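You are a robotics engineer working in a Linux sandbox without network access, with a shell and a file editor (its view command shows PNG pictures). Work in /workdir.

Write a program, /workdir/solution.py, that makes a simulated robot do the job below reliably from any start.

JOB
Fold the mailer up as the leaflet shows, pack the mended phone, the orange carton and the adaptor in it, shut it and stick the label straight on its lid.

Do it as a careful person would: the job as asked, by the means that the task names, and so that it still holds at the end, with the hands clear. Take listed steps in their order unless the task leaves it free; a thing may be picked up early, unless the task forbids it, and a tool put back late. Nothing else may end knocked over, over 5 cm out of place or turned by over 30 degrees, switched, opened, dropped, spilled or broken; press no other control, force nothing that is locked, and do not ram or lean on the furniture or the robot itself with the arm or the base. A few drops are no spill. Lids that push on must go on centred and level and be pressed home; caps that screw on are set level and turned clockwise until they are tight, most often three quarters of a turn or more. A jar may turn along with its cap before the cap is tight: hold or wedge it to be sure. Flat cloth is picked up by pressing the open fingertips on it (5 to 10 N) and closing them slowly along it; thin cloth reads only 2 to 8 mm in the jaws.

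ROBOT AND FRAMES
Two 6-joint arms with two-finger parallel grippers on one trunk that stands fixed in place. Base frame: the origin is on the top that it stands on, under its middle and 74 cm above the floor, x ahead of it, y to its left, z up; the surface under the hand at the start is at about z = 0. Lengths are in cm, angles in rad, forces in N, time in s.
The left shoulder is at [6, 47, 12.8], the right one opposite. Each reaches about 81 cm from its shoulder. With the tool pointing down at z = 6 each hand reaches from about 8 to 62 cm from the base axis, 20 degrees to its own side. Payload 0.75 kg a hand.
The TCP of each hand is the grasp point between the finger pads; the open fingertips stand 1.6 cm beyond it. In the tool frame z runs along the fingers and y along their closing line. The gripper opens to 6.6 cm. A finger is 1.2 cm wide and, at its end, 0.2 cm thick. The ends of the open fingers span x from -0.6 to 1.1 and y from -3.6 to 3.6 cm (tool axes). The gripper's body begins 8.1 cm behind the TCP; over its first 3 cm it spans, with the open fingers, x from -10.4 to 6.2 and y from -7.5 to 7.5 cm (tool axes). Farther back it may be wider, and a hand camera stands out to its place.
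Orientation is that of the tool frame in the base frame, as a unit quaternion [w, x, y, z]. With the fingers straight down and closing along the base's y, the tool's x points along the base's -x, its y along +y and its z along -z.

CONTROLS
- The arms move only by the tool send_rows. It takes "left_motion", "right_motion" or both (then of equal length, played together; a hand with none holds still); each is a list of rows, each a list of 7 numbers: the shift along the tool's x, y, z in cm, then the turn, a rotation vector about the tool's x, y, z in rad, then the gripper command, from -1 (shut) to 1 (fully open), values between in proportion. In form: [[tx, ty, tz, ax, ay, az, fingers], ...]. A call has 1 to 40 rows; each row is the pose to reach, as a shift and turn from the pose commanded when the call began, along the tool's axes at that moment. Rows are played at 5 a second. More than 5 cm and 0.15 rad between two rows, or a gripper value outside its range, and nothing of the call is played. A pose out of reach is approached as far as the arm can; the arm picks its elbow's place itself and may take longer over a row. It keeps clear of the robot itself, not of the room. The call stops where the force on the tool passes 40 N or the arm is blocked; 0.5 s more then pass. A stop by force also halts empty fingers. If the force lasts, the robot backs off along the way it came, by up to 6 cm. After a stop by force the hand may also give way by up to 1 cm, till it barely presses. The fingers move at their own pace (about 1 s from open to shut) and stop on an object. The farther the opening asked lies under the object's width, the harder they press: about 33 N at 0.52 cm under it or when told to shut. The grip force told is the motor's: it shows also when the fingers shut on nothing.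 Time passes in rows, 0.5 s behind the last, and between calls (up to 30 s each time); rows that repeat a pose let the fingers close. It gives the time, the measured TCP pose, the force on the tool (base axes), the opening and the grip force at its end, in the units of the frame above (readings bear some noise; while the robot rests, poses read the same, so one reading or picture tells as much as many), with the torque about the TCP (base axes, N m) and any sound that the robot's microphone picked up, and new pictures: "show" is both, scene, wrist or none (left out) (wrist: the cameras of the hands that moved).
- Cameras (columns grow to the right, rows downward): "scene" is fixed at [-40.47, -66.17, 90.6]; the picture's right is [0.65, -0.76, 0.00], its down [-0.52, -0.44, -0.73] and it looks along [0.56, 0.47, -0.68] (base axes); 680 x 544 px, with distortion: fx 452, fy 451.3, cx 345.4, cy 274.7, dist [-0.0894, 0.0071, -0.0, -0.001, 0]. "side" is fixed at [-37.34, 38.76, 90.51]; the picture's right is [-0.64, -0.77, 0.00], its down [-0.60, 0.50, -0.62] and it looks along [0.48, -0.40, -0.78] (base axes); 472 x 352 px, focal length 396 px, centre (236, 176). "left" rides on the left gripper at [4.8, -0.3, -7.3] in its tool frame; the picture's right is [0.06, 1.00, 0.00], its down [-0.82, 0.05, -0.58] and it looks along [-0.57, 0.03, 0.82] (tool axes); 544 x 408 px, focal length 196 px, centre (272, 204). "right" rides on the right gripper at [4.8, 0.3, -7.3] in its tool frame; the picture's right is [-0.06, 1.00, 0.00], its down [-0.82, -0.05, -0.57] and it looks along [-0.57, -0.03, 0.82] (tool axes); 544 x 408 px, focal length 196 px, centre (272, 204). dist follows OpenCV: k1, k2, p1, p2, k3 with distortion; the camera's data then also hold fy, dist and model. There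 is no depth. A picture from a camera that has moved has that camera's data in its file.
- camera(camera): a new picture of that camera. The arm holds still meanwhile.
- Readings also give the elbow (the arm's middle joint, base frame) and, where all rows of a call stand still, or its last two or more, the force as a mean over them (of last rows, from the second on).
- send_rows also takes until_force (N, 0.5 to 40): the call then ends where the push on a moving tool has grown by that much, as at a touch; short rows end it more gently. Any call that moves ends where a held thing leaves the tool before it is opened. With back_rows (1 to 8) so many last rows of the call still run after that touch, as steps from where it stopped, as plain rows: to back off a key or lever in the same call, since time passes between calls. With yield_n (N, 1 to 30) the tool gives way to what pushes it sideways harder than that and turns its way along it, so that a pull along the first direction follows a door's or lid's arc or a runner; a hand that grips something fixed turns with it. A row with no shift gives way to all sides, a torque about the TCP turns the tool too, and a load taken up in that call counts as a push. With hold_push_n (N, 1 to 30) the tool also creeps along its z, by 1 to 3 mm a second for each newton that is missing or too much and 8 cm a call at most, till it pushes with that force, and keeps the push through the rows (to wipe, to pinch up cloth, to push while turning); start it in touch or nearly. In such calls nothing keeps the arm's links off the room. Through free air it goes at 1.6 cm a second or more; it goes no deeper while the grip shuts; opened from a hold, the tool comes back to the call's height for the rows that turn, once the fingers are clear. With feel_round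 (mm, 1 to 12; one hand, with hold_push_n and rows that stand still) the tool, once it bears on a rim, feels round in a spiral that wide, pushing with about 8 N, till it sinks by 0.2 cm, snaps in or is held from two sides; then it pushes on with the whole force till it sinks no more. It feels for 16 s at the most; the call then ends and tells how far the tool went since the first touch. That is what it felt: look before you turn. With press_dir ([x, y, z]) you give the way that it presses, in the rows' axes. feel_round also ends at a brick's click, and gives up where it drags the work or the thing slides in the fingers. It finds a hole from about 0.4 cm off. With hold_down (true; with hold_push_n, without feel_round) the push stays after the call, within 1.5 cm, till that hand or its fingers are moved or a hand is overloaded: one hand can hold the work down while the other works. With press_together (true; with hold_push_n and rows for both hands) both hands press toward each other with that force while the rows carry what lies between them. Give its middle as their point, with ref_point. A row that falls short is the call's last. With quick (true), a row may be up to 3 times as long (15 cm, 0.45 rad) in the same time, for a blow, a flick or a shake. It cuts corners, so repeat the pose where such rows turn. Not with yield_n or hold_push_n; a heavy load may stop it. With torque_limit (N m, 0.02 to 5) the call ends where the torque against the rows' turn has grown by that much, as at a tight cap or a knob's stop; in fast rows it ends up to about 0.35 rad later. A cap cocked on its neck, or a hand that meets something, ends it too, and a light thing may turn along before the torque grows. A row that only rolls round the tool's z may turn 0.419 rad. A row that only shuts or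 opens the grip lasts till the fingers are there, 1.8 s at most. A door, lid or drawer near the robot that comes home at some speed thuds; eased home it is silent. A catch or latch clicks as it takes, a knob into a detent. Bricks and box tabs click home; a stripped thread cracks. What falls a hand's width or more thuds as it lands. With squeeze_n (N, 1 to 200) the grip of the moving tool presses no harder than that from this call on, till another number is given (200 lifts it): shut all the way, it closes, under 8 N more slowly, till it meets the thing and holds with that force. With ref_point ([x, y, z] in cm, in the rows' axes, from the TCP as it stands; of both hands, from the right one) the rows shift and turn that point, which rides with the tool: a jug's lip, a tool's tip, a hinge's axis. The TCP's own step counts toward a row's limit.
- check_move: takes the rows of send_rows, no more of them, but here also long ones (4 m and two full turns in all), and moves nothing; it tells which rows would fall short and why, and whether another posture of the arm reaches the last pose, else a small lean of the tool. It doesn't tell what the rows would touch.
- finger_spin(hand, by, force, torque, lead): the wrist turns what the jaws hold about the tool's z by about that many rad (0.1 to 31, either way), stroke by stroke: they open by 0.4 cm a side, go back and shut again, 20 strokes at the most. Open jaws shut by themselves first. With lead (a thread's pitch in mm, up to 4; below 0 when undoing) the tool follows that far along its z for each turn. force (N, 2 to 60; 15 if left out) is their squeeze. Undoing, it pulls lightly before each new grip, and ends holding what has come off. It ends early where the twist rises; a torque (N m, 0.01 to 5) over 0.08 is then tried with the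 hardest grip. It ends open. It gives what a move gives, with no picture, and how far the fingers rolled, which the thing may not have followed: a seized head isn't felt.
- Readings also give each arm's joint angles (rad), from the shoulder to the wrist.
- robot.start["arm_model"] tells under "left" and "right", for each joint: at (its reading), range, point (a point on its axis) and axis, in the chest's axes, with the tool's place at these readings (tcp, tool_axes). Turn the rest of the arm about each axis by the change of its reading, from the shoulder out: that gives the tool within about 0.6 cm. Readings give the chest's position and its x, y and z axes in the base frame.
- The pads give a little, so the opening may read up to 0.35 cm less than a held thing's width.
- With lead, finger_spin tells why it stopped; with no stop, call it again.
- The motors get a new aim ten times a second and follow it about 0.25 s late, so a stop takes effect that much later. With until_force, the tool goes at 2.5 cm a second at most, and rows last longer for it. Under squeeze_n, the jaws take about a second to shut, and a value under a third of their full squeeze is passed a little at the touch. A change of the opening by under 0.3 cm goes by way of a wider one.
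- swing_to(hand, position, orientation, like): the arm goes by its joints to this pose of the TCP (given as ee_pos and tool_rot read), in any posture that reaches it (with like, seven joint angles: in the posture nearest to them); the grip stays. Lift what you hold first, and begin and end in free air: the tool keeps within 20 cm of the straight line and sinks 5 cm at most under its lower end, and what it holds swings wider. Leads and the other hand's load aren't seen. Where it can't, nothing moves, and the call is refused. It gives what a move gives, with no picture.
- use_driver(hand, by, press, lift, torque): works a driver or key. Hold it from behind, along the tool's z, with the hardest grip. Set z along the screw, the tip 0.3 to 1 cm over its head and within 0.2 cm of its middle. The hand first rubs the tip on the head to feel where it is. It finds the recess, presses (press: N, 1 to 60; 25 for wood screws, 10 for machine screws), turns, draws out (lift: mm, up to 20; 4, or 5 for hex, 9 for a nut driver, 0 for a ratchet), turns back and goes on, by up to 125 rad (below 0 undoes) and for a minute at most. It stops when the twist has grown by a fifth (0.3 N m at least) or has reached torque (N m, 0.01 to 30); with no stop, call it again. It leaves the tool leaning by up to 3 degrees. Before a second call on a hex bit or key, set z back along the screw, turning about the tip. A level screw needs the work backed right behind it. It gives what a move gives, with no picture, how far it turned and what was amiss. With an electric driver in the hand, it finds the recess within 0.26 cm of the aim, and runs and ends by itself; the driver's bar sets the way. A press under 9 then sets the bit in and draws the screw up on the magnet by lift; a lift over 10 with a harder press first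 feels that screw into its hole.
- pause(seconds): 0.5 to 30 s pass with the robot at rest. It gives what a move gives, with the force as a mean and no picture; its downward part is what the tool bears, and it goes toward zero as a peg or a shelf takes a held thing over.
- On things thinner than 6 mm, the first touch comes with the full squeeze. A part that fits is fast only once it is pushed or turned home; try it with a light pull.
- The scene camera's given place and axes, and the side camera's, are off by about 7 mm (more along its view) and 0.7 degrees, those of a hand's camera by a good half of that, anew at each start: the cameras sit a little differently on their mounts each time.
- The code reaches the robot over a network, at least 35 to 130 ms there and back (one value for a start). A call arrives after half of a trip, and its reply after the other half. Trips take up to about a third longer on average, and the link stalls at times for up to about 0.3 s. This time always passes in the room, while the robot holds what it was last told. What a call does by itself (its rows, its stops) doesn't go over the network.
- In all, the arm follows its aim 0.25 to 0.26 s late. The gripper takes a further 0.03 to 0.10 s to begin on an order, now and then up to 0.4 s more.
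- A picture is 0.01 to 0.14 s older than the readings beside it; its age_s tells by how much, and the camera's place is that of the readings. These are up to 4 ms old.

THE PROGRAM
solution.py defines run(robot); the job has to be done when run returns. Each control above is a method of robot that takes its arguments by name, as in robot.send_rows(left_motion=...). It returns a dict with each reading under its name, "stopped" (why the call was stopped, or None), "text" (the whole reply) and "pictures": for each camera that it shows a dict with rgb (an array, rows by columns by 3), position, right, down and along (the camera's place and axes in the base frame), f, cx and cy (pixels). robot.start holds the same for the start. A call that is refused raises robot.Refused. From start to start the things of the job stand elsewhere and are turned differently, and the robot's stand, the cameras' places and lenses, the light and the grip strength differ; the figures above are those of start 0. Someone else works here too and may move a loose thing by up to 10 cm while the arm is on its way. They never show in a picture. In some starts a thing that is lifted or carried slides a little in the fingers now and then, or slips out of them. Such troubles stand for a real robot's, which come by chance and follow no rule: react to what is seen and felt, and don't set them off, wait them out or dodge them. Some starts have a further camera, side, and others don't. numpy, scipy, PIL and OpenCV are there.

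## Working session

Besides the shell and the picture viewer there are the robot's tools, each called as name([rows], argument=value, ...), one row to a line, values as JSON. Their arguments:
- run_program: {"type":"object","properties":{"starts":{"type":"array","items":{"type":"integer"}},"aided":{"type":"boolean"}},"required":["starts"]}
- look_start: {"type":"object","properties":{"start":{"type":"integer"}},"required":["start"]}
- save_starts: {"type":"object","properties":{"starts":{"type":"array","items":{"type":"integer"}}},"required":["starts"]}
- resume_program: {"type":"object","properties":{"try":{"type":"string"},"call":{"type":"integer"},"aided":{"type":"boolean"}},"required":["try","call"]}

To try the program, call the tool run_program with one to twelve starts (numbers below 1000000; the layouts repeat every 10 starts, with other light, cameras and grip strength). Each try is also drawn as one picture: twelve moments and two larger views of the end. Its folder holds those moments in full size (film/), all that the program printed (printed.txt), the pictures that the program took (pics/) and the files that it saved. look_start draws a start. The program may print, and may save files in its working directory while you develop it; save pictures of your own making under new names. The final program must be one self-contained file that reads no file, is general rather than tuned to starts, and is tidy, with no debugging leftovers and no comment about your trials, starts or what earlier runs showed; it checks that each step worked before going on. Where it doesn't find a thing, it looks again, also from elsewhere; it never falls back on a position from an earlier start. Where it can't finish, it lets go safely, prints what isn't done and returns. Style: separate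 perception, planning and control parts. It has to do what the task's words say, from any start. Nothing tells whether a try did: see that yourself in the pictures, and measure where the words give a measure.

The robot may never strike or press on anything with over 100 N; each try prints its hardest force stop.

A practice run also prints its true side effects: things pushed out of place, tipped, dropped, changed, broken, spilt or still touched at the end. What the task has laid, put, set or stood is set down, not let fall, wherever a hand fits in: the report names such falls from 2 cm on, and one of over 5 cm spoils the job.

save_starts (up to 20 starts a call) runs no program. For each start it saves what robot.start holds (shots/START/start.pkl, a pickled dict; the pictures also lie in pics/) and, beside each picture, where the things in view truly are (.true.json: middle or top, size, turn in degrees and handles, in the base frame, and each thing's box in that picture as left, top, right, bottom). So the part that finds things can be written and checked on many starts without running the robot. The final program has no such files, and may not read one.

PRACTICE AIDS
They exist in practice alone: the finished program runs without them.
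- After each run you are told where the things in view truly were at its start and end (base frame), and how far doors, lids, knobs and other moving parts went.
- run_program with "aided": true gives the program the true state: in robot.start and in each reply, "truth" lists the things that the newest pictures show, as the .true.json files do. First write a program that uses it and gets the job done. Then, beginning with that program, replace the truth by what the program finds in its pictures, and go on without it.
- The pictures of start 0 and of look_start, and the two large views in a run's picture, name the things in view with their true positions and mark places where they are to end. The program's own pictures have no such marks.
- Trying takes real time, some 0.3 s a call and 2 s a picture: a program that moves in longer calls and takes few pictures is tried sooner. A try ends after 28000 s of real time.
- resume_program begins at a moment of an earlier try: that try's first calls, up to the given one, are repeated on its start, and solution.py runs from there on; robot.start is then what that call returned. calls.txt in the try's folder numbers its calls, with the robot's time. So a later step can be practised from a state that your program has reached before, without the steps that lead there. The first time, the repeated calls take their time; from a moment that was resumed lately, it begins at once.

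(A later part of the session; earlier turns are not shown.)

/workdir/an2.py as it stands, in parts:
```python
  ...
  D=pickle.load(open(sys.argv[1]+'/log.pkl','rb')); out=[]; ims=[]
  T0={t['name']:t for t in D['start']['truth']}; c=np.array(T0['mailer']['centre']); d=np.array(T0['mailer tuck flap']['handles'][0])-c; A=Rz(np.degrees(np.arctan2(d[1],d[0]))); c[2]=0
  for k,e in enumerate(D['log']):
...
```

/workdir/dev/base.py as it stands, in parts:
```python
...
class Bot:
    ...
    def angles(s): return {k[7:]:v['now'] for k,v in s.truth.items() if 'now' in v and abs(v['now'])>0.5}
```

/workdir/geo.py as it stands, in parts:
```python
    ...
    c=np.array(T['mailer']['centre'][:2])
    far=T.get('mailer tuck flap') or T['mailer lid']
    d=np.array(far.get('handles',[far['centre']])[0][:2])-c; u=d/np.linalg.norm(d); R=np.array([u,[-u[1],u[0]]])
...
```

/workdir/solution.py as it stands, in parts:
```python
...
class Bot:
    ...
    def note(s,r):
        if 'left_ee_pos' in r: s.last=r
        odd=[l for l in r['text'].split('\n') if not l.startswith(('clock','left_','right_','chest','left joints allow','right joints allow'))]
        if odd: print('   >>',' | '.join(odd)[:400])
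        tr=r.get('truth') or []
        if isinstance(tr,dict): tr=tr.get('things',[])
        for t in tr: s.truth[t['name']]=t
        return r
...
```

```bash
cd /workdir; mkdir -p src; cat > src/00_head.py <<'E'
"""Fold a roll-end mailer, pack three things in it, shut it and label it.

The file has five parts: geometry, models, perception, control and the job.
Lengths are in cm, forces in N, panel angles in degrees, joint angles in rad.
"""
import cv2
import numpy as np
from scipy.ndimage import map_coordinates
from scipy.spatial.transform import Rotation


class Failed(Exception):
    """A step could not be done."""


# =============================================================================
# Geometry
# =============================================================================

EX, EY, EZ = np.eye(3)


def vec(*values):
    return np.array(values, float)


def unit(v):
    v = np.asarray(v, float)
    return v / np.linalg.norm(v)


def expm(rotvec):
    """Rotation matrix of a rotation vector."""
    angle = np.sqrt(rotvec @ rotvec)
    if angle < 1e-12:
        return np.eye(3)
    x, y, z = rotvec / angle
    k = np.array([[0, -z, y], [z, 0, -x], [-y, x, 0]])
    return np.eye(3) + np.sin(angle) * k + (1 - np.cos(angle)) * k @ k


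def logm(matrix):
    """Rotation vector of a rotation matrix."""
    return Rotation.from_matrix(matrix).as_rotvec()


def turn(axis, degrees):
    return expm(unit(axis) * np.radians(degrees))


def sind(degrees):
    return np.sin(np.radians(degrees))


def cosd(degrees):
    return np.cos(np.radians(degrees))


def heading(v):
    return np.degrees(np.arctan2(v[1], v[0]))


def wrap(degrees, period=360.0):
    return (degrees + period / 2) % period - period / 2


class Pose:
    """A rigid transform: rotation R, then shift p."""

    def __init__(self, p=(0, 0, 0), R=np.eye(3)):
        self.p, self.R = np.array(p, float), np.array(R, float)

    def __matmul__(self, other):
        if isinstance(other, Pose):
            return Pose(self.p + self.R @ other.p, self.R @ other.R)
        return np.asarray(other, float) @ self.R.T + self.p

    def inv(self):
        return Pose(-self.R.T @ self.p, self.R.T)

    def shifted(self, shift):
        return Pose(self.p + shift, self.R)

    def nudged(self, delta):
        """Shifted by delta[:3] and turned about its own origin by delta[3:]."""
        return Pose(self.p + delta[:3], expm(delta[3:]) @ self.R)

    def minus(self, other):
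        """The nudge that takes the other pose to this one."""
        return np.r_[self.p - other.p, logm(self.R @ other.R.T)]

    @property
    def yaw(self):
        return heading(self.R[:, 0])


def flat_pose(x, y, yaw, z=0.0):
    return Pose((x, y, z), turn(EZ, yaw))


def hinge(point, axis, degrees):
    """The transform that turns about a line."""
    rot = turn(axis, degrees)
    return Pose(point - rot @ np.asarray(point, float), rot)


def jacobian(function, x, step=1e-5):
    value = function(x)
    return value, np.array([(function(x + d) - value) / step for d in np.eye(len(x)) * step]).T

E
cat > src/10_model.py <<'E'

# =============================================================================
# Models: the mailer, the gripper and the arms
# =============================================================================

# The mailer's frame has its origin under the middle of the base, x (u) towards
# the lid, y (v) to the left and z up.
CARD = 0.3
HALF_DEPTH, HALF_WIDTH, WALL = 6.15, 10.3, 7.1
LID_LENGTH, LID_HALF_WIDTH = 11.95, 9.2
SIDES = {"L": 1, "R": -1}


def _make_panels():
    """name: (parent, point on the crease, its axis, outline in the flat blank)."""
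    panels = {
        "base": (None, None, None, [(-6.15, -10.3), (6.15, -10.3), (6.15, 10.3), (-6.15, 10.3)]),
        "front": ("base", (-6.15, 0), (0, 1),
                  [(-6.15, -10), (-6.15, 10), (-13.25, 10), (-13.25, 1.1), (-12.5, 0.8),
                   (-12.15, 0), (-12.5, -0.8), (-13.25, -1.1), (-13.25, -10)]),
        "back": ("base", (6.15, 0), (0, -1), [(6.15, -10), (13.25, -10), (13.25, 10), (6.15, 10)]),
        "lid": ("back", (13.25, 0), (0, -1), [(13.25, -9.2), (25.2, -9.2), (25.2, 9.2), (13.25, 9.2)]),
        "tuck": ("lid", (25.2, 0), (0, -1),
                 [(25.2, -8.8), (29.9, -8.8), (31.25, -8.2), (31.8, -6.8), (31.8, 6.8),
                  (31.25, 8.2), (29.9, 8.8), (25.2, 8.8)]),
    }
    ear = [(6.5, 10), (13.0, 10), (12.85, 13.2), (11.45, 15.7), (6.9, 15.7), (6.5, 15.2)]
    wing = [(13.6, 9.2), (24.5, 9.2), (22.4, 15.4), (18.6, 15.4), (16.6, 14.2), (15.1, 12.75), (14.1, 11.2)]
    for side, s in SIDES.items():
        def add(name, parent, crease, outline, su=1):
            mirrored = [(su * u, s * v) for u, v in outline][::s * su]
            panels[name + side] = (parent, (0, s * crease), (s, 0), mirrored)
        add("outer", "base", 10.3, [(-6.27, 10.3), (6.27, 10.3), (6.27, 17.4), (-6.27, 17.4)])
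        add("top", "outer" + side, 17.4, [(-5.85, 17.4), (5.85, 17.4), (5.85, 18.1), (-5.85, 18.1)])
        add("inner", "top" + side, 18.1, [(-5.85, 18.1), (5.85, 18.1), (5.55, 24.95), (-5.55, 24.95)])
        add("frontear", "front", 10.0, ear, -1)
        add("backear", "back", 10.0, ear)
        add("wing", "lid", 9.2, wing)
    return panels


PANELS = _make_panels()
OUTLINES = {name: np.array([(u, v, CARD / 2) for u, v in panel[3]]) for name, panel in PANELS.items()}


def panel_poses(angles):
    """For each panel the transform from the flat blank to its folded place."""
    poses = {"base": Pose()}
    for name, (parent, point, axis, _) in PANELS.items():
        if parent:
            angle = angles.get(name, 0.0)
            poses[name] = poses[parent]
            if angle:
                poses[name] = poses[parent] @ hinge(vec(*point, CARD / 2), vec(*axis, 0), angle)
    return poses


# Poses of a hand are those of its tip: the point between the fingers' ends.
TIP = Pose((0.23, 0, 1.65))
FULL_OPENING = 6.6
FINGER_HALF_WIDTH, FINGER_END = 0.5, 0.23


def tool_axes(along, camera_side):
    """Tool axes with the fingers along one direction and the camera towards another."""
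    z = unit(along)
    x = unit(camera_side - z * (z @ camera_side))
    return np.column_stack([x, np.cross(z, x), z])


DOWN = tool_axes(-EZ, -EX)
JOINTS = [0, 1, 3, 4, 5, 6]


class Chain:
    """An arm's nominal kinematics, as its motors read it."""

    def __init__(self, start, hand):
        model, chest = start["arm_model"][hand], vec(*start["chest position"])
        self.home = np.array(model["at"])[JOINTS]
        self.limits = np.array(model["range"])[JOINTS]
        self.points = np.array(model["point"])[JOINTS] + chest
        self.axes = np.array([unit(a) for a in np.array(model["axis"])[JOINTS]])
        self.tcp = Pose(chest + model["tcp"], Rotation.from_matrix(np.array(model["tool_axes"]).T).as_matrix())

    def links(self, q):
        """The TCP's pose, and a point and the axis of each joint."""
        rot, shift, points, axes = np.eye(3), np.zeros(3), [], []
        for point, axis, angle in zip(self.points, self.axes, q - self.home):
            points.append(rot @ point + shift)
            axes.append(rot @ axis)
            step = expm(axis * angle)
            shift = shift + rot @ (point - step @ point)
            rot = rot @ step
        return Pose(shift, rot) @ self.tcp, np.array(points), np.array(axes)

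    def forward(self, q):
        return self.links(q)[0]

    def inverse(self, goal, seed):
        q = np.array(seed, float)
        for _ in range(80):
            pose, points, axes = self.links(q)
            error = goal.minus(pose) * [1, 1, 1, 20, 20, 20]
            if np.abs(error).max() < 1e-3:
                break
            jac = np.vstack([np.cross(axes, pose.p - points).T, 20 * axes.T])
            step = np.linalg.solve(jac.T @ jac + 0.01 * np.eye(6), jac.T @ error)
            q += step * min(1.0, 0.3 / np.abs(step).max())
        return q

    def sag_and_play(self, q):
        """Per joint: how far it hangs from its aim, and half the width of its dead band."""
        pose, points, axes = self.links(q)
        lever = np.einsum("ij,ij->i", axes, np.cross(pose @ vec(-1, 0, -11) - points, -EZ))
        sag = vec(0, 0.38 * lever[1], 9.7, 1.1 * lever[3], 0.4 * lever[4], 0)
        play = vec(1.8, 0.29 * abs(lever[1]), 9.0, 3.6, 4.2, 4.5)
        return sag / 1000, play / 1000


class ArmModel:
    """Where an arm's tip and camera truly are at given motor readings.

    The 17 calibration values are the joints' offsets, a shift and tilt of the
    arm's foot, and the error of the camera's mount.
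    """

    SPREAD = np.r_[[0.015] * 3, [0.04] * 3, [0.25] * 3, [0.005] * 2, [0.6, 0.6, 1.0], [0.006] * 3]

    def __init__(self, chain, mount):
        self.chain, self.nominal_mount = chain, mount
        self.values = np.zeros(17)

    def foot(self, values):
        rot, point = expm(np.r_[values[9:11], 0]), self.chain.points[0]
        return Pose(point - rot @ point + values[6:9], rot)

    def tcp(self, q, values):
        return self.foot(values) @ self.chain.forward(q + values[:6])

    def tip(self, q):
        return self.tcp(q, self.values) @ TIP

    def camera(self, q, values=None):
        values = self.values if values is None else values
        return self.tcp(q, values) @ self.nominal_mount.nudged(values[11:])

    def joints_for(self, tip, seed):
        offsets = self.values[:6]
        return self.chain.inverse(self.foot(self.values).inv() @ tip @ TIP.inv(), seed + offsets) - offsets

E
cat > src/20_vision.py <<'E'

# =============================================================================
# Perception
# =============================================================================

CARD_OVER_TABLE = 0.36  # in log(green / red)


class View:
    """A picture with its lens, its camera's pose and a few colour measures."""

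    def __init__(self, picture, name, joints=None, opening=None):
        self.name, self.joints, self.opening = name, joints, opening
        self.rgb = picture["rgb"]
        axes = np.array([picture["right"], picture["down"], picture["along"]], float).T
        self.pose = Pose(picture["position"], Rotation.from_matrix(axes).as_matrix())
        self.focal = vec(picture["f"], picture.get("fy", picture["f"]))
        self.centre = vec(picture["cx"], picture["cy"]) - 0.5
        self.dist = None if picture.get("dist") is None else np.array(picture["dist"], float)
        smooth = cv2.GaussianBlur(self.rgb.astype(np.float32), (0, 0), 0.7) + 4
        self.red = smooth[..., 0]
        self.green = np.log(smooth[..., 1] / self.red)
        self.blue = np.log(smooth[..., 2] / self.red)

    def project(self, points, pose=None):
        pose = pose or self.pose
        local = (np.asarray(points, float) - pose.p) @ pose.R
        x = local[..., :2] / np.maximum(local[..., 2:], 0.3)
        if self.dist is not None:
            k1, k2, p1, p2, k3 = self.dist
            r2 = np.minimum((x * x).sum(-1, keepdims=True), 2.0)
            x = (x * (1 + k1 * r2 + k2 * r2 ** 2 + k3 * r2 ** 3)
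                 + 2 * x[..., :1] * x[..., 1:] * [p1, p2] + (r2 + 2 * x * x) * [p2, p1])
        return x * self.focal + self.centre

    def depth(self, points, pose=None):
        pose = pose or self.pose
        return (np.asarray(points, float) - pose.p) @ pose.R[:, 2]

    def normals(self, points, along, outward, pose=None):
        """Pixels of edge points, and the edges' outward normals in the picture."""
        pixels = self.project(points, pose)
        tangent = self.project(points + 0.05 * along, pose) - pixels
        tangent /= np.linalg.norm(tangent, axis=1, keepdims=True) + 1e-9
        normal = np.c_[tangent[:, 1], -tangent[:, 0]]
        side = ((self.project(points + 0.05 * outward, pose) - pixels) * normal).sum(1)
        return pixels, normal * np.sign(side)[:, None]


def sample(image, pixels, outside=np.nan):
    return map_coordinates(image, [pixels[..., 1], pixels[..., 0]], order=1, cval=outside)


def best_step(response, offsets):
    """For each row of edge responses: the strongest one's offset, and its strength."""
    rows = np.arange(len(response))
    liking = np.exp(-0.5 * (offsets / offsets[-1]) ** 2)
    k = np.clip((response * liking).argmax(1), 1, len(offsets) - 2)
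    a, b, c = response[rows, k - 1], response[rows, k], response[rows, k + 1]
    fraction = np.clip(0.5 * (a - c) / np.minimum(a - 2 * b + c, -1e-6), -1, 1)
    return offsets[k] + fraction * (offsets[1] - offsets[0]), b


def robust_fit(residuals, x, noise, prior_information, rounds=4):
    """Gauss-Newton with outliers played down and a zero-mean prior on x."""
    for _ in range(rounds):
        r, jac = jacobian(residuals, x)
        weight = 0.25 / noise ** 2 / (1 + (r / (2 * noise)) ** 2) ** 2
        information = jac.T @ (jac * weight[:, None])
        x = x - np.linalg.solve(information + prior_information, jac.T @ (weight * r) + prior_information @ x)
    return x, information, residuals(x)


# ---- the hand camera's mount, from the fingers that it sees ----

def finger_edges(opening):
    """Points on the fingers' outlines in the TCP frame, with the edges' directions and outsides."""
    rows = []
    for s in (1, -1):
        inner, outer = opening / 2 + 0.05, opening / 2 + FINGER_END
        rows += [((x, s * inner, 0), (1, 0, 0), (0, -s, 1)) for x in np.linspace(-0.25, 0.25, 5)]
        for start, along, outward, length in (((-0.5, s * inner, 0), (-0.306, s * 0.073, -1), (-1, -s, 0), 3.5),
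                                              ((0.5, s * outer, 0), (0.233, s * 0.343, -1), (1, s * 0.3, 0.5), 2.5)):
            rows += [(start + t * vec(*along), along, outward) for t in np.linspace(0.4, length, 10)]
    points, along, outward = (np.array(column, float) for column in zip(*rows))
    return TIP @ points, along, outward


def fit_mount(views, mount):
    """The mount's error, from pictures taken with the fingers open."""
    view = views[0]
    red = np.max([v.red for v in views], axis=0)
    points, along, outward = finger_edges(view.opening)
    prior = np.diag(ArmModel.SPREAD[11:] ** -2.0)
    best = None
    for lead in (0.0, 1.3, -1.3):
        x = np.r_[lead * mount.R[:, 2], 0, 0, 0]
        for reach, noise in ((30, 8), (24, 4), (12, 2), (6, 1), (3, 0.5), (3, 0.3)):
            pixels, normal = view.normals(points, along, outward, mount.nudged(x))
            offsets = np.arange(-reach - 1, reach + 1.1, 0.5)
            profile = sample(red, pixels[:, None] + normal[:, None] * offsets[:, None], 0)
            offset, strength = best_step(profile[:, 4:] - profile[:, :-4], offsets[2:-2])
            found, normal = pixels + normal * offset[:, None], normal * (strength > 20)[:, None]
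            x, _, r = robust_fit(lambda d: ((view.project(points, mount.nudged(d)) - found) * normal).sum(1),
                                 x, noise, prior)
        share = np.mean((np.abs(r) < 0.8) & (strength > 20))
        if best is None or share > best[1]:
            best = x, share
    return best


# ---- the flat blank ----

def top_view(view, centre, half, scale, z):
    """Pixels of the picture that show a square of the plane at height z."""
    ticks = np.arange(-half, half, 1 / scale)
    grid = np.stack(np.broadcast_arrays(centre[0] + ticks[None, :], centre[1] + ticks[:, None], z), -1)
    pixels = view.project(grid)
    pixels[view.depth(grid) < 2] = -10
    return pixels


def table_tone(green):
    """The table's log(green / red), from a mix of table and card pixels."""
    bins = np.arange(-1.0, 0.3, 0.02)
    counts = np.convolve(np.histogram(green, bins)[0], [1, 2, 3, 2, 1], "same").astype(float)
    gap = round(CARD_OVER_TABLE / 0.02)
    return bins[np.argmax(counts[:-gap] * (counts[gap:] + 0.01 * counts.max()))] + 0.01


def find_blank(views):
    """The flat blank's rough pose, by sliding its shape over the table. Also how well it fits."""
    centre, half, scale, size = vec(26, -4), 56, 2, 34
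    evidence = 0
    for view in views:
        pixels = top_view(view, centre, half, scale, CARD)
        green, red = sample(view.green, pixels), sample(view.red, pixels, 0)
        lit = (red > 80) & np.isfinite(green)
        near = lit[(half - 28) * scale:(half + 28) * scale, (half - 28) * scale:(half + 28) * scale]
        if near.sum() < 2000:
            continue
        green = green - table_tone(green[(half - 28) * scale:(half + 28) * scale,
                                         (half - 28) * scale:(half + 28) * scale][near])
        evidence = evidence + lit * ((np.abs(green - CARD_OVER_TABLE) < 0.1) * 1.0 - (np.abs(green) < 0.15))
    best = None
    for yaw in np.arange(-180, 180, 3.0):
        shape = np.zeros((2 * size * scale + 1,) * 2, np.uint8)
        for outline in OUTLINES.values():
            corners = ((flat_pose(size, size, yaw) @ outline)[:, :2] * scale * 16).round().astype(np.int32)
            cv2.fillPoly(shape, [corners], 1, shift=4)
        template = 2.0 * shape - cv2.dilate(shape, np.ones((13, 13)))
        scores = cv2.matchTemplate(np.float32(evidence), np.float32(template), cv2.TM_CCORR)
        _, score, _, place = cv2.minMaxLoc(scores)
        score /= np.abs(template).sum() * len(views)
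        if best is None or score > best[1]:
            best = flat_pose(*(centre - half + size + vec(*place) / scale), yaw), score
    return best


def _edge_samples():
    rows = []
    for k, outline in enumerate(OUTLINES.values()):
        for a, b in zip(outline, np.roll(outline, -1, 0)):
            count = round(np.linalg.norm(b - a) / 0.6)
            rows += [(a + (b - a) * (i + 0.5) / count, unit(b - a), k) for i in range(count)]
    points, along, owner = (np.array(column) for column in zip(*rows))
    return points, along, np.cross(along, EZ), owner


EDGE_POINTS, EDGE_ALONG, EDGE_OUTWARD, EDGE_OWNER = _edge_samples()
ON_RIM = np.array([not any(cv2.pointPolygonTest(np.float32(o[:, :2]), tuple(p[:2]), False) >= 0
                           for o in OUTLINES.values()) for p in EDGE_POINTS + 0.7 * EDGE_OUTWARD])


def fit_camera_to_blank(view, guess, spread):
    """The camera's pose in the flat blank's frame, the information on it, and the edge points matched."""
    rim, along, outward = EDGE_POINTS[ON_RIM], EDGE_ALONG[ON_RIM], EDGE_OUTWARD[ON_RIM]
    prior = np.diag(np.repeat([spread, spread / 25], 3) ** -2.0)
    x = np.zeros(6)
    for reach, noise in ((36, 10), (24, 6), (16, 3), (8, 1.5), (5, 0.7), (3, 0.4)):
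        if reach > 8 + 20 * spread:
            continue
        pose = guess.nudged(x)
        points = rim - np.outer(np.sign(((pose.p - rim) * outward).sum(1)), EZ) * CARD / 2
        pixels, normal = view.normals(points, along, outward, pose)
        offsets = np.arange(-reach - 3, reach + 3.1, 0.5)
        line = pixels[:, None] + normal[:, None] * offsets[:, None]
        green, red = sample(view.green, line), sample(view.red, line, 0)
        drop = green[:, :-12] - green[:, 12:]
        plausible = (red[:, :-12] > 90) & (red[:, 12:] > 70) & (drop > 0.2) & (drop < 0.52)
        offset, strength = best_step(np.where(plausible, green[:, 4:-8] - green[:, 8:-4], 0), offsets[6:-6])
        good = (strength > 0.1) & (view.depth(points, pose) > 3)
        if good.sum() < 30:
            return guess, np.zeros((6, 6)), 0
        found = pixels + normal * offset[:, None]
        x, information, r = robust_fit(
            lambda d: ((view.project(points[good], guess.nudged(d)) - found[good]) * normal[good]).sum(1),
            x, noise, prior)
    return guess.nudged(x), information, int((np.abs(r) < 1).sum())


class Calibration:
    """Joint estimate of both arms' errors and of the blank's pose, from pictures of the blank."""

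    def __init__(self, models, blank):
        self.models, self.blank = models, blank
        self.mounts, self.sightings = {}, []

    def add_fingers(self, hand, views):
        model = self.models[hand]
        error, share = fit_mount(views, model.nominal_mount)
        if share > 0.6:
            self.mounts[hand] = model.values[11:] = error
        return share > 0.6

    def add_blank(self, view, spread):
        guess = self.blank.inv() @ self.models[view.name].camera(view.joints)
        pose, information, matched = fit_camera_to_blank(view, guess, spread)
        if matched >= 50:
            floor = np.diag(np.repeat([0.04, 0.0015], 3) ** 2)
            whitening = np.linalg.cholesky(np.linalg.inv(np.linalg.inv(information + 1e-3 * np.eye(6)) + floor)).T
            self.sightings.append((view.name, view.joints, pose, whitening))
        return matched >= 50

    def solve(self):
        """Updates the models and the blank's pose; gives each sighting's misfit in standard deviations."""
        hands = list(self.models)

        def residuals(x):
            values = dict(zip(hands, x[3:].reshape(2, -1)))
            to_blank = flat_pose(*x[:3]).inv()
            seen = [whitening @ (to_blank @ self.models[hand].camera(joints, values[hand])).minus(pose)
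                    for hand, joints, pose, whitening in self.sightings]
            mounts = [(values[hand][11:] - error) / np.repeat([0.04, 0.004], 3) for hand, error in self.mounts.items()]
            return np.concatenate(seen + mounts)

        x = np.r_[self.blank.p[:2], self.blank.yaw, np.concatenate([m.values for m in self.models.values()])]
        prior = np.diag(np.r_[[1e-6] * 3, np.tile(ArmModel.SPREAD ** -2.0, 2)])
        for noise in (20, 5, 1.5):
            x, _, r = robust_fit(lambda y: residuals(y) * 2 * noise, x, noise, prior / 1.0, rounds=2) if False else self._step(residuals, x, prior, noise)
        self.blank = flat_pose(*x[:3])
        for hand, values in zip(hands, x[3:].reshape(2, -1)):
            self.models[hand].values = values.copy()
        return np.sqrt((r[:6 * len(self.sightings)].reshape(-1, 6) ** 2).mean(1))

E
python3 - <<'E'
s=open('/workdir/src/20_vision.py').read()
a=s.index("        for noise in (20, 5, 1.5):"); b=s.index("        self.blank = flat_pose(*x[:3])")
s=s[:a]+'''        for tolerance in (100, 30, 8, 3, 3):
            r, jac = jacobian(residuals, x)
            weight = 1 / (1 + (r / tolerance) ** 2)
            x = x - np.linalg.solve(jac.T @ (jac * weight[:, None]) + prior, jac.T @ (weight * r) + prior @ x)
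'''+s[b:]
open('/workdir/src/20_vision.py','w').write(s)
E
cat > t1.py <<'E'
for f in('00_head','10_model','20_vision'): exec(open(f'src/{f}.py').read())
import pickle,json,time
np.set_printoptions(precision=2,suppress=True,linewidth=200)
for s in range(20):
    st=pickle.load(open(f'shots/{s}/start.pkl','rb')); T={t['name']:t for t in json.load(open(f'shots/{s}/pics/000_scene.true.json'))['things']}['mailer']
    t=time.time(); o=[]
    for names in(['scene'],['scene','side']):
        p,sc=find_blank([View(st['pictures'][n],n) for n in names]); o+=[p.p[:2]-T['centre'][:2],round(p.yaw-90-T['yaw']),round(sc,2)]
    for h in('left','right'):
        v=View(st['pictures'][h],h,None,st[h+'_opening']); q=st[h+'_tool_rot']
        m=Pose(st[h+'_ee_pos'],Rotation.from_quat([*q[1:],q[0]]).as_matrix()).inv()@v.pose
        x,sh=fit_mount([v],m); o+=[x[:3],sh]
    print(s,*o,round(time.time()-t,1))
E
python3 t1.py
```

```text
0 [-0.5  2.5] 2 0.85 [-0.5  2. ] -1 0.78 [-0.06  0.1  -0.07] 1.0 [-0.03 -0.15 -0.33] 1.0 0.7
1 [-1.8  0.7] -1 0.85 [-0.3  1.2] -1 0.73 [ 0.38 -0.2   0.14] 1.0 [0.06 0.13 0.19] 0.98 0.7
2 [-0.4 -0.2] 0 0.75 [ 0.1 -0.7] 0 0.71 [ 0.52  0.06 -0.4 ] 1.0 [-0.39 -0.03 -0.28] 1.0 0.7
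3 [-1.6  0.7] -1 0.82 [0.4 0.2] -1 0.78 [-0.5   0.29  0.38] 1.0 [ 0.11 -0.08  0.05] 0.96 0.7
4 [ 1.5 -1.3] 0 0.73 [ 0.5 -0.8] 0 0.76 [-0.96  0.28  1.56] 0.96 [-0.47 -0.08 -0.2 ] 1.0 0.7
5 [-2.4 -0.6] -1 0.71 [-1.4 -0.6] 2 0.72 [ 0.37 -0.02 -0.78] 1.0 [-0.01  0.53 -0.24] 1.0 0.6
6 [-0.8  1. ] -1 0.65 [ 0.2 -0.5] -1 0.73 [ 0.05 -0.33  0.02] 1.0 [-0.13 -0.07  0.49] 1.0 0.8
7 [-2.4  2.3] -1 0.78 [-1.4  1.8] -1 0.66 [ 0.18 -0.05  0.36] 1.0 [-0.55  0.31  0.58] 1.0 0.7
8 [-0.2  1.5] -1 0.82 [-0.2  1. ] -1 0.7 [-0.33  0.43 -0.25] 1.0 [-0.63 -0.21  1.02] 1.0 0.7
9 [-0.7  1. ] 1 0.84 [-0.7  0. ] 1 0.76 [-0.39 -0.14 -0.05] 1.0 [-0.05 -0.5   0.5 ] 1.0 0.7
10 [ 1.  -1.5] 2 0.73 [ 0.5 -0.5] 2 0.75 [ 0.09 -0.04 -0.78] 1.0 [-0.38  0.11  0.54] 1.0 0.7
11 [2.2 0.7] -1 0.85 [1.2 0.7] -1 0.8 [-0.15  0.02 -0.35] 1.0 [ 0.18 -0.13 -0.89] 1.0 0.9
12 [-2.4  0.3] 0 0.81 [-1.4 -0.2] 0 0.75 [-0.12 -0.31 -0.23] 1.0 [ 0.4  -0.04 -0.15] 1.0 0.8
13 [-0.6  0.2] -1 0.87 [-0.1  0.7] -1 0.82 [ 0.5   0.13 -0.58] 1.0 [-0.17  0.07 -0.01] 0.98 0.8
14 [2.5 0.7] 0 0.74 [2.  0.7] 0 0.69 [-0.29 -0.43 -0.03] 0.98 [-0.54 -0.16  1.15] 0.88 0.7
15 [ 1.1 -2.1] 2 0.85 [ 0.1 -0.6] -1 0.75 [ 0.05  0.38 -0.24] 0.98 [-0.75  0.09  0.67] 1.0 0.7
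16 [-1.8  1. ] -1 0.7 [-0.8 -0.5] -1 0.76 [-0.04 -0.05 -0.2 ] 1.0 [ 0.31 -0.22 -0.53] 1.0 0.7
17 [-0.4  1.8] 2 0.83 [0.1 1.3] -1 0.74 [-0.32 -0.18 -0.41] 1.0 [-0.2  -0.36  0.05] 0.98 0.7
18 [-2.2 -2.5] -1 0.73 [-1.7  0. ] -1 0.69 [ 0.19 -0.3  -0.28] 1.0 [-0.24  0.43  0.27] 1.0 0.7
19 [-0.2 -1.5] 1 0.76 [ 0.3 -1. ] 1 0.8 [ 0.13 -0.08 -0.2 ] 1.0 [-0.56  0.01  0.96] 0.96 0.7
```

```bash
cd /workdir; cat > src/40_control.py <<'E'

# =============================================================================
# Control
# =============================================================================

HANDS = {"left": 1, "right": -1}
ROW_TIME = 0.2


def read_pose(reply, hand):
    w, x, y, z = reply[hand + "_tool_rot"]
    return Pose(reply[hand + "_ee_pos"], Rotation.from_quat([x, y, z, w]).as_matrix())


class Hand:
    """One arm: its model, its latest readings, what it was told and what is wanted of it."""

    def __init__(self, start, name):
        self.name, self.side = name, HANDS[name]
        self.chain = Chain(start, name)
        camera = View(start["pictures"][name], name).pose
        self.model = ArmModel(self.chain, read_pose(start, name).inv() @ camera)
        self.read(start)
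        self.accept_place()
        self.gap = self.opening

    def read(self, reply):
        self.read_tcp = read_pose(reply, self.name)
        self.joints = self.chain.inverse(self.read_tcp, np.array(reply[self.name + "_joint angles"])[JOINTS])
        self.force = vec(*reply[self.name + "_wrist_force"])
        self.opening = reply[self.name + "_opening"]

    def accept_place(self):
        """After a stop the robot aims at where it stands."""
        self.aim, self.wanted = self.read_tcp, self.joints.copy()
        self.lean = np.zeros(6)

    @property
    def tip(self):
        return self.model.tip(self.joints)

    @property
    def goal(self):
        return self.model.tip(self.wanted)

    def aim_for(self, joints):
        """The TCP pose to command so that the joints, with their sag and friction, get to these angles."""
        step = joints - self.wanted
        self.lean = np.where(np.abs(step) > 3e-4, np.sign(step), self.lean)
        self.wanted = joints
        sag, play = self.chain.sag_and_play(joints)
        return self.chain.forward(joints - sag + self.lean * play)

    def line(self, waypoints, speed):
        """Rows (joints, opening) along straight lines through tip poses, or (pose, opening) pairs."""
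        rows, pose, joints, gap = [], self.goal, self.wanted, self.gap
        for waypoint in waypoints:
            end, end_gap = waypoint if isinstance(waypoint, tuple) else (waypoint, gap)
            delta = end.minus(pose)
            count = int(max(np.linalg.norm(delta[:3]) / (speed * ROW_TIME), np.linalg.norm(delta[3:]) / 0.11,
                            abs(end_gap - gap) / 1.4)) + 1
            for k in range(1, count + 1):
                joints = self.model.joints_for(pose.nudged(delta * k / count), joints)
                rows.append((joints, gap + (end_gap - gap) * k / count))
            pose, gap = end, end_gap
        return rows


class Rig:
    """Both arms and the cameras."""

    def __init__(self, robot):
        self.robot = robot
        self.hands = {name: Hand(robot.start, name) for name in HANDS}
        self.left, self.right = self.hands["left"], self.hands["right"]
        self.reply = robot.start

    def take(self, reply):
        self.reply = reply
        for hand in self.hands.values():
            hand.read(reply)
        return reply

    def look(self, name):
        picture = self.take(self.robot.camera(camera=name))["pictures"][name]
        if name not in HANDS:
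            return View(picture, name)
        hand = self.hands[name]
        view = View(picture, name, hand.joints, hand.opening)
        view.pose = hand.model.camera(hand.joints)
        return view

    def swing(self, hand, tip, seed=None):
        """Goes through free air by the joints; this also makes the commanded pose known."""
        joints = hand.model.joints_for(tip, hand.wanted if seed is None else seed)
        hand.aim = hand.aim_for(joints)
        x, y, z, w = Rotation.from_matrix(hand.aim.R).as_quat().tolist()
        reply = self.take(self.robot.swing_to(hand=hand.name, position=hand.aim.p.tolist(), orientation=[w, x, y, z],
                                              like=np.insert(joints, 2, 0.0).tolist()))
        if reply["stopped"]:
            hand.accept_place()
        return not reply["stopped"]

    def play(self, paths, **options):
        """Plays rows for one hand or both together. Tells whether they ran to their end."""
        length = max(len(rows) for rows in paths.values())
        for first in range(0, length, 40):
            motions = {}
            for hand, rows in paths.items():
                to_tool, motion = hand.aim.inv(), []
                for k in range(first, min(length, first + 40)):
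                    joints, hand.gap = rows[min(k, len(rows) - 1)]
                    hand.aim = hand.aim_for(joints)
                    step = to_tool @ hand.aim
                    grip = float(np.clip(2 * hand.gap / FULL_OPENING - 1, -1, 1))
                    motion.append([*step.p.tolist(), *logm(step.R).tolist(), grip])
                motions[hand.name + "_motion"] = motion
            reply = self.take(self.robot.send_rows(**motions, **options))
            if reply["stopped"]:
                for hand in paths:
                    hand.accept_place()
                return False
        return True

    def move(self, hand, *waypoints, speed=15.0, **options):
        return self.play({hand: hand.line(waypoints, speed)}, **options)

E
cat > dev/dbg.py <<'E'
import pickle, time, os
np.set_printoptions(precision=2, suppress=True, linewidth=200)
TRUTH={}; T0=time.time(); CALLS=[0]
SHORT={'mailer lid':'lid','mailer tuck flap':'tuck','mailer back wall':'back','mailer front wall':'front'}
for _s,_n in(('left','L'),('right','R')):
    for _a,_b in(('lid wing','wing'),('back ear','backear'),('front ear','frontear'),('inner wall','inner'),('outer wall','outer'),('wall top','top')): SHORT[f'mailer {_s} {_a}']=_b+_n
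NOW={}
def _note(reply):
    odd=[l for l in reply['text'].split('\n') if l and not l.startswith(('taken','clock','left_','right_','chest','left joints allow','right joints allow'))]
    if odd: print('   >> call',CALLS[0],' | '.join(odd)[:300])
    for t in reply.get('truth') or []:
        TRUTH[t['name']]=t
        if 'now' in t: NOW[SHORT[t['name']]]=(t['now'],reply['clock'])
_take=Rig.take
def take(self,reply):
    CALLS[0]+=1; _note(reply); return _take(self,reply)
Rig.take=take
def angles(rig=None):
    return ' '.join(f"{k}={v:.0f}{'' if rig is None or rig.reply['clock']-t<1 else '?'}" for k,(v,t) in NOW.items() if abs(v)>.7)
def true_angles(): return {k:v for k,(v,t) in NOW.items()}
def rep(rig,hand,tag='',B=Pose()):
    Bi=B.inv(); t=Bi@hand.tip; g=Bi@hand.goal; e=t.minus(g)
    print(f'{tag} {hand.name[0]} goal',g.p,'err',e[:3],np.degrees(e[3:]).round(1),'F',(Bi.R@hand.force).round(1),'w',hand.opening)
def mstate():
    t=TRUTH['mailer']; return f"mailer {t['centre']} {t['yaw']+90} tilt {t['tilt']}"
def overlay(view,M,ang,name,sc=1,pose=None):
    im=cv2.resize(cv2.cvtColor(view.rgb,cv2.COLOR_RGB2BGR),None,fx=sc,fy=sc,interpolation=cv2.INTER_CUBIC)
    for n,P in panel_poses(ang).items():
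        X=M@P@OUTLINES[n]
        if (view.depth(X,pose)<1).any(): continue
        cv2.polylines(im,[np.round(((view.project(X,pose)+.5)*sc-.5)*16).astype(np.int32)],True,(255,255,0),1,cv2.LINE_AA,4)
    if name: cv2.imwrite(name,im)
    return im
def dump(o):
    return {k:(('Pose',v.p,v.R) if isinstance(v,Pose) else v) for k,v in o.items()}
def undump(o):
    return {k:(Pose(v[1],v[2]) if isinstance(v,tuple) and len(v)==3 and isinstance(v[0],str) and v[0]=='Pose' else v) for k,v in o.items()}
def save_state(rig,name,**extra):
    S=dict(calls=CALLS[0],start={k:v for k,v in FIRST[0].items()},extra=dump(extra),now=dict(NOW),truth=dict(TRUTH),
      hands={n:dump(dict(values=h.model.values,aim=h.aim,wanted=h.wanted,lean=h.lean,gap=h.gap)) for n,h in rig.hands.items()})
    pickle.dump(S,open(f'state_{name}.pkl','wb')); print('STATE',name,'call',CALLS[0],'clock',rig.reply['clock'],'real',round(time.time()-T0))
FIRST=[]
def new_rig(robot):
    FIRST.append(robot.start); _note(robot.start); return Rig(robot)
def load_state(robot,path):
    S=pickle.load(open('/workdir/runs/'+path,'rb')); FIRST.append(S['start']); CALLS[0]=S['calls']; NOW.update(S['now']); TRUTH.update(S['truth'])
    rig=Rig.__new__(Rig); rig.robot=robot; rig.hands={n:Hand(S['start'],n) for n in HANDS}; rig.left,rig.right=rig.hands['left'],rig.hands['right']
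    _take(rig,robot.start)
    for n,h in rig.hands.items():
        d=undump(S['hands'][n]); h.model.values=d.pop('values'); h.__dict__.update(d)
    return rig,undump(S['extra'])
def park_pose(hand): return Pose((26,hand.side*30,27),tool_axes(-EZ,vec(-1,hand.side,0)))
def calibrate(rig):
    start=rig.robot.start
    blank,score=find_blank([View(start['pictures'][n],n) for n in('scene','side') if n in start['pictures']])
    cal=Calibration({n:h.model for n,h in rig.hands.items()},blank)
    for hand in rig.hands.values(): rig.swing(hand,park_pose(hand))
    for hand in rig.hands.values():
        s=hand.side; c=vec(max(blank.p[0],18),blank.p[1],0); views=[]
        for shift,along,cam in (((4,4,20),(0,0,-1),(-1,0,0)),((4,12,12),(0.55,-0.2,-1),(-0.5,1,0)),((12,4,15),(0,0,-1),(0.6,1,0)),((6,12,11),(-0.55,-0.3,-1),(1,0.6,0)),((8,-4,13),(0,-0.6,-1),(-1,0,0))):
            m=vec(1,s,1)
            rig.move(hand,Pose(c+m*shift,tool_axes(m*along,m*cam)),speed=20); rep(rig,hand)
            views.append(rig.look(hand.name))
        print('fingers',cal.add_fingers(hand.name,views),hand.model.values[11:14])
        for v in views:
            print(cal.add_blank(v,2.0 if not cal.sightings else 1.0),cal.solve())
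        rig.move(hand,hand.goal.shifted(10*EZ),park_pose(hand),speed=20)
    for h in rig.hands.values(): print(np.degrees(h.model.values[:6]),h.model.values[6:9],np.degrees(h.model.values[9:11]),h.model.values[11:14])
    print(cal.blank.p,cal.blank.yaw,mstate())
    return cal
E
cat > dev/e4.py <<'E'
def run(robot):
    rig=new_rig(robot); cal=calibrate(rig); B=cal.blank
    save_state(rig,'cal',B=B)
    for hand in rig.hands.values():
        s=hand.side
        for p,along,cam in (((2,3*s,.3),(0,0,-1),(0,s,0)),((18,4*s,.3),(0,-.6*s,-1),(-1,0,0)),((0,14*s,.3),(0,0,-1),(-1,0,0)),((10,0,.3),(.5,0,-1),(0,s,0))):
            P=B@Pose(p,tool_axes(vec(*along),vec(*cam)))
            rig.move(hand,(P.shifted(8*EZ),0),P.shifted(1.0*EZ)); rep(rig,hand,'above',B)
            rig.move(hand,P.shifted(-.3*EZ),speed=2); rep(rig,hand,'press',B)
            rig.move(hand,P.shifted(8*EZ))
        rig.move(hand,(park_pose(hand),6.6))
    print('real',time.time()-T0)
E
cat > mk.sh <<'E'
#!/bin/bash
cd /workdir; cat src/[0-5]*.py dev/dbg.py "$@" > solution.py; python3 -c "compile(open('solution.py').read(),'s','exec')"
E
./mk.sh dev/e4.py
```

```text
(no output)
```

run_program(starts=[4], aided=true)

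```text
start 4: the program crashed; ended at 6 s after 4 calls; force stops 0; side effects: none; picture: runs/006_start4/film.png
truly, at the start (base frame, cm): mailer middle [17.5, -6.2, 0.2], turned -90.0 degrees; mended phone middle [5.6, 23.2, 0.8], turned -80.0 degrees; mailer inside top [17.9, -6.2, 0.3], turned -90.0 degrees; orange carton middle [15.2, 32.7, 0.8], turned -48.0 degrees; adaptor middle [33.2, 15.6, 1.1], turned -78.0 degrees; label middle [29.4, -33.5, 7.5], turned -90.0 degrees; mailer lid middle [36.8, -6.2, 0.2], turned to -0.0 degrees (shut 90.0, open 0.0); mailer back wall middle [27.3, -6.2, 0.2], turned to -0.0 degrees (shut 90.0, open 0.0); mailer right lid wing middle [36.8, -18.0, 0.2], turned to 0.0 degrees (shut 90.0, open 0.0); mailer tuck flap middle [46.0, -6.2, 0.2], turned to -0.0 degrees (shut 90.0, open 0.0); mailer right back ear middle [27.1, -18.9, 0.2], turned to 0.0 degrees (shut 90.0, open 0.0); mailer left lid wing middle [36.8, 5.7, 0.2], turned to 0.0 degrees (shut 90.0, open 0.0); brown tape roll middle [54.5, 40.0, 2.4], turned -90.0 degrees; mailer left back ear middle [27.1, 6.6, 0.2], turned to 0.0 degrees (shut 90.0, open 0.0); mailer right outer wall middle [17.5, -20.1, 0.2], turned to 0.0 degrees (shut 90.0, open 0.0); label feeder middle [33.2, -33.4, 3.8], turned -90.0 degrees
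truly, at the end (base frame, cm): mailer middle [17.5, -6.2, 0.2], turned -90.0 degrees; mended phone middle [5.6, 23.2, 0.8], turned -80.0 degrees; mailer inside top [17.9, -6.2, 0.3], turned -90.0 degrees; orange carton middle [15.2, 32.7, 0.8], turned -48.0 degrees; adaptor middle [33.2, 15.6, 1.1], turned -78.0 degrees; label middle [29.4, -33.5, 7.5], turned -90.0 degrees; mailer back wall middle [27.3, -6.2, 0.2], turned to -0.0 degrees (shut 90.0, open 0.0); mailer left back ear middle [27.1, 6.6, 0.2], turned to 0.0 degrees (shut 90.0, open 0.0); mailer left outer wall middle [17.6, 7.7, 0.2], turned to 0.0 degrees (shut 90.0, open 0.0); mailer front wall middle [7.9, -6.1, 0.2], turned to 0.0 degrees (shut 90.0, open 0.0); mailer lid middle [36.8, -6.2, 0.2], turned to -0.0 degrees (shut 90.0, open 0.0); label feeder middle [33.2, -33.4, 3.8], turned -90.0 degrees; mailer left wall top middle [17.6, 11.6, 0.2], turned to 0.0 degrees (shut 90.0, open 0.0); mailer right back ear middle [27.1, -18.9, 0.2], turned to 0.0 degrees (shut 90.0, open 0.0); mailer left lid wing middle [36.8, 5.7, 0.2], turned to 0.0 degrees (shut 90.0, open 0.0); mailer right outer wall middle [17.5, -20.1, 0.2], turned to 0.0 degrees (shut 90.0, open 0.0)
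truly, parts that move: mailer lid turns from 90 (shut) to 0 (open) degrees: -0 at the start, -0 to -0 on the way, -0 at the end; mailer back wall turns from 90 (shut) to 0 (open) degrees: -0 at the start, -0 to -0 on the way, -0 at the end; mailer right lid wing turns from 90 (shut) to 0 (open) degrees: 0 at the start, 0 to 0 on the way, 0 at the end; mailer tuck flap turns from 90 (shut) to 0 (open) degrees: -0 at the start, -0 to -0 on the way, -0 at the end; mailer right back ear turns from 90 (shut) to 0 (open) degrees: 0 at the start, 0 to 0 on the way, 0 at the end; mailer left lid wing turns from 90 (shut) to 0 (open) degrees: 0 at the start, 0 to 0 on the way, 0 at the end; mailer left back ear turns from 90 (shut) to 0 (open) degrees: 0 at the start, 0 to 0 on the way, 0 at the end; mailer right outer wall turns from 90 (shut) to 0 (open) degrees: 0 at the start, 0 to 0 on the way, 0 at the end
 l goal [22. -3. 20.] err [ 0.1   0.1  -0.06] [ 0.2  0.  -0.1] F [-5.7 18.5 -8. ] w 6.6
Traceback (most recent call last):
  File "solution.py", line 707, in run
    rig=new_rig(robot); cal=calibrate(rig); B=cal.blank
                            ~~~~~~~~~^^^^^
  File "solution.py", line 698, in calibrate
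    views.append(rig.look(hand.name))
                 ~~~~~~~~^^^^^^^^^^^
  File "solution.py", line 593, in look
    picture = self.take(self.robot.camera(camera=name))["pictures"][name]
              ~~~~~~~~~^^^^^^^^^^^^^^^^^^^^^^^^^^^^^^^^
  File "solution.py", line 651, in take
    CALLS[0]+=1; _note(reply); return _take(self,reply)
                 ~~~~~^^^^^^^
  File "solution.py", line 648, in _note
    if 'now' in t: NOW[SHORT[t['name']]]=(t['now'],reply['clock'])
                                                   ~~~~~^^^^^^^^^
KeyError: 'clock'
```

```bash
cd /workdir; head -c 3000 runs/006*/printed.txt; ls runs/006*
```

```text
 l goal [22. -3. 20.] err [ 0.1   0.1  -0.06] [ 0.2  0.  -0.1] F [-5.7 18.5 -8. ] w 6.6
Traceback (most recent call last):
  File "solution.py", line 707, in run
    rig=new_rig(robot); cal=calibrate(rig); B=cal.blank
                            ~~~~~~~~~^^^^^
  File "solution.py", line 698, in calibrate
    views.append(rig.look(hand.name))
                 ~~~~~~~~^^^^^^^^^^^
  File "solution.py", line 593, in look
    picture = self.take(self.robot.camera(camera=name))["pictures"][name]
              ~~~~~~~~~^^^^^^^^^^^^^^^^^^^^^^^^^^^^^^^^
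  File "solution.py", line 651, in take
    CALLS[0]+=1; _note(reply); return _take(self,reply)
                 ~~~~~^^^^^^^
  File "solution.py", line 648, in _note
    if 'now' in t: NOW[SHORT[t['name']]]=(t['now'],reply['clock'])
                                                   ~~~~~^^^^^^^^^
KeyError: 'clock'
calls.txt
film
film.png
pics
printed.txt
solution.py
```

```bash
cd /workdir; python3 - <<'E'
s=open('src/40_control.py').read()
s=s.replace('picture = self.take(self.robot.camera(camera=name))["pictures"][name]','picture = self.robot.camera(camera=name)["pictures"][name]')
open('src/40_control.py','w').write(s)
s=open('dev/dbg.py').read()
s=s.replace("(t['now'],reply['clock'])","(t['now'],CLOCK[0])").replace("def _note(reply):\n","CLOCK=[0]\ndef _note(reply):\n    CLOCK[0]=reply.get('clock',CLOCK[0])\n")
a=s.index("_take=Rig.take"); b=s.index("def angles")
s=s[:a]+'''class Spy:
    def __init__(s,r): s._r=r; s.start=r.start; s.Refused=r.Refused
    def __getattr__(s,n):
        f=getattr(s._r,n)
        def g(**kw):
            r=f(**kw); CALLS[0]+=1; _note(r); return r
        return g
'''+s[b:]
s=s.replace("return Rig(robot)","return Rig(Spy(robot))").replace("rig.robot=robot;","rig.robot=Spy(robot);").replace("_take(rig,robot.start)","rig.take(S['reply'])").replace("S=dict(calls","S=dict(reply={k:v for k,v in rig.reply.items() if k!='pictures'},calls").replace("CALLS[0]=S['calls'];","CALLS[0]=S['calls']; CLOCK[0]=S['reply']['clock'];")
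open('dev/dbg.py','w').write(s)
E
./mk.sh dev/e4.py
```

```text
(no output)
```

run_program(starts=[4])

```text
start 4: the program crashed; ended at 21 s after 13 calls; force stops 0; side effects: none; picture: runs/007_start4/film.png
truly, at the start (base frame, cm): mailer middle [17.5, -6.2, 0.2], turned -90.0 degrees; mended phone middle [5.6, 23.2, 0.8], turned -80.0 degrees; mailer inside top [17.9, -6.2, 0.3], turned -90.0 degrees; orange carton middle [15.2, 32.7, 0.8], turned -48.0 degrees; adaptor middle [33.2, 15.6, 1.1], turned -78.0 degrees; label middle [29.4, -33.5, 7.5], turned -90.0 degrees; mailer lid middle [36.8, -6.2, 0.2], turned to -0.0 degrees (shut 90.0, open 0.0); mailer back wall middle [27.3, -6.2, 0.2], turned to -0.0 degrees (shut 90.0, open 0.0); mailer right lid wing middle [36.8, -18.0, 0.2], turned to 0.0 degrees (shut 90.0, open 0.0); mailer tuck flap middle [46.0, -6.2, 0.2], turned to -0.0 degrees (shut 90.0, open 0.0); mailer right back ear middle [27.1, -18.9, 0.2], turned to 0.0 degrees (shut 90.0, open 0.0); mailer left lid wing middle [36.8, 5.7, 0.2], turned to 0.0 degrees (shut 90.0, open 0.0); brown tape roll middle [54.5, 40.0, 2.4], turned -90.0 degrees; mailer left back ear middle [27.1, 6.6, 0.2], turned to 0.0 degrees (shut 90.0, open 0.0); mailer right outer wall middle [17.5, -20.1, 0.2], turned to 0.0 degrees (shut 90.0, open 0.0); label feeder middle [33.2, -33.4, 3.8], turned -90.0 degrees
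truly, at the end (base frame, cm): mailer middle [17.5, -6.2, 0.2], turned -90.0 degrees; mended phone middle [5.6, 23.2, 0.8], turned -80.0 degrees; mailer inside top [17.9, -6.2, 0.3], turned -90.0 degrees; orange carton middle [15.2, 32.7, 0.8], turned -48.0 degrees; adaptor middle [33.2, 15.6, 1.1], turned -78.0 degrees; label middle [29.4, -33.5, 7.5], turned -90.0 degrees; mailer back wall middle [27.3, -6.2, 0.2], turned to -0.0 degrees (shut 90.0, open 0.0); mailer right back ear middle [27.1, -18.9, 0.2], turned to 0.0 degrees (shut 90.0, open 0.0); mailer lid middle [36.8, -6.2, 0.2], turned to -0.0 degrees (shut 90.0, open 0.0); mailer right outer wall middle [17.5, -20.1, 0.2], turned to 0.0 degrees (shut 90.0, open 0.0); mailer right lid wing middle [36.8, -18.0, 0.2], turned to 0.0 degrees (shut 90.0, open 0.0); mailer right wall top middle [17.5, -23.9, 0.2], turned to 0.0 degrees (shut 90.0, open 0.0); mailer left back ear middle [27.1, 6.6, 0.2], turned to 0.0 degrees (shut 90.0, open 0.0); mailer front wall middle [7.9, -6.1, 0.2], turned to 0.0 degrees (shut 90.0, open 0.0); mailer right inner wall middle [17.5, -27.8, 0.2], turned to 0.0 degrees (shut 90.0, open 0.0); mailer left lid wing middle [36.8, 5.7, 0.2], turned to 0.0 degrees (shut 90.0, open 0.0)
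truly, parts that move: mailer lid turns from 90 (shut) to 0 (open) degrees: -0 at the start, -0 to -0 on the way, -0 at the end; mailer back wall turns from 90 (shut) to 0 (open) degrees: -0 at the start, -0 to -0 on the way, -0 at the end; mailer right lid wing turns from 90 (shut) to 0 (open) degrees: 0 at the start, 0 to 0 on the way, 0 at the end; mailer tuck flap turns from 90 (shut) to 0 (open) degrees: -0 at the start, -0 to -0 on the way, -0 at the end; mailer right back ear turns from 90 (shut) to 0 (open) degrees: 0 at the start, 0 to 0 on the way, 0 at the end; mailer left lid wing turns from 90 (shut) to 0 (open) degrees: 0 at the start, 0 to 0 on the way, 0 at the end; mailer left back ear turns from 90 (shut) to 0 (open) degrees: 0 at the start, 0 to 0 on the way, 0 at the end; mailer right outer wall turns from 90 (shut) to 0 (open) degrees: 0 at the start, 0 to 0 on the way, 0 at the end
 l goal [22. -3. 20.] err [ 0.05  0.06 -0.09] [-0.  -0.1  0. ] F [-6.  18.5 -8.3] w 6.6
 l goal [22.  5. 12.] err [ 0.03 -0.18  0.08] [-0.2  0.1 -0. ] F [  2.8 -13.4  -0.2] w 6.6
 l goal [30. -3. 15.] err [-0.07  0.04 -0.07] [-0.1 -0.2  0. ] F [-3.9  9.5 -1.9] w 6.6
 l goal [24.  5. 11.] err [ 0.17 -0.06 -0.13] [-0.3 -0.2  0.1] F [ 10.  -13.8  -0.2] w 6.6
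 l goal [ 26. -11.  13.] err [-0.02  0.02 -0.1 ] [-0.1  0.1 -0.1] F [-7.2 16.6 -3.3] w 6.6
fingers True [-0.96  0.28  1.56]
True [0.03]
True [0.56 0.63]
True [0.52 0.61 0.33]
True [0.51 0.77 0.78 0.7 ]
True [0.51 0.74 0.75 0.73 0.36]
Traceback (most recent call last):
  File "solution.py", line 712, in run
    rig=new_rig(robot); cal=calibrate(rig); B=cal.blank
                            ~~~~~~~~~^^^^^
  File "solution.py", line 707, in calibrate
    rig.move(hand,hand.goal.shifted(10*EZ),park_pose(hand),speed=20)
    ~~~~~~~~^^^^^^^^^^^^^^^^^^^^^^^^^^^^^^^^^^^^^^^^^^^^^^^^^^^^^^^^
  File "solution.py", line 634, in move
    return self.play({hand: hand.line(waypoints, speed)}, **options)
           ~~~~~~~~~^^^^^^^^^^^^^^^^^^^^^^^^^^^^^^^^^^^^^^^^^^^^^^^^
  File "solution.py", line 626, in play
    reply = self.take(self.robot.send_rows(**motions, **options))
                      ~~~~~~~~~~~~~~~~~~~~^^^^^^^^^^^^^^^^^^^^^^
  File "solution.py", line 656, in g
    r=f(**kw); CALLS[0]+=1; _note(r); return r
Refused: row 1 steps farther than a row can; nothing moved
```

```bash
cd /workdir; sed -i 's|np.linalg.norm(delta\[:3\]) / (speed \* ROW_TIME), np.linalg.norm(delta\[3:\]) / 0.11,|np.linalg.norm(delta[:3]) / min(speed * ROW_TIME, 3.0), np.linalg.norm(delta[3:]) / 0.1,|' src/40_control.py; sed -i 's/rep(rig,hand)$//; s/print(cal.add_blank(v,2.0 if not cal.sightings else 1.0),cal.solve())/ok=cal.add_blank(v,2.0 if not cal.sightings else 1.0); mis=cal.solve()\n        print(mis)/' dev/dbg.py; ./mk.sh dev/e4.py
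```

```text
(no output)
```

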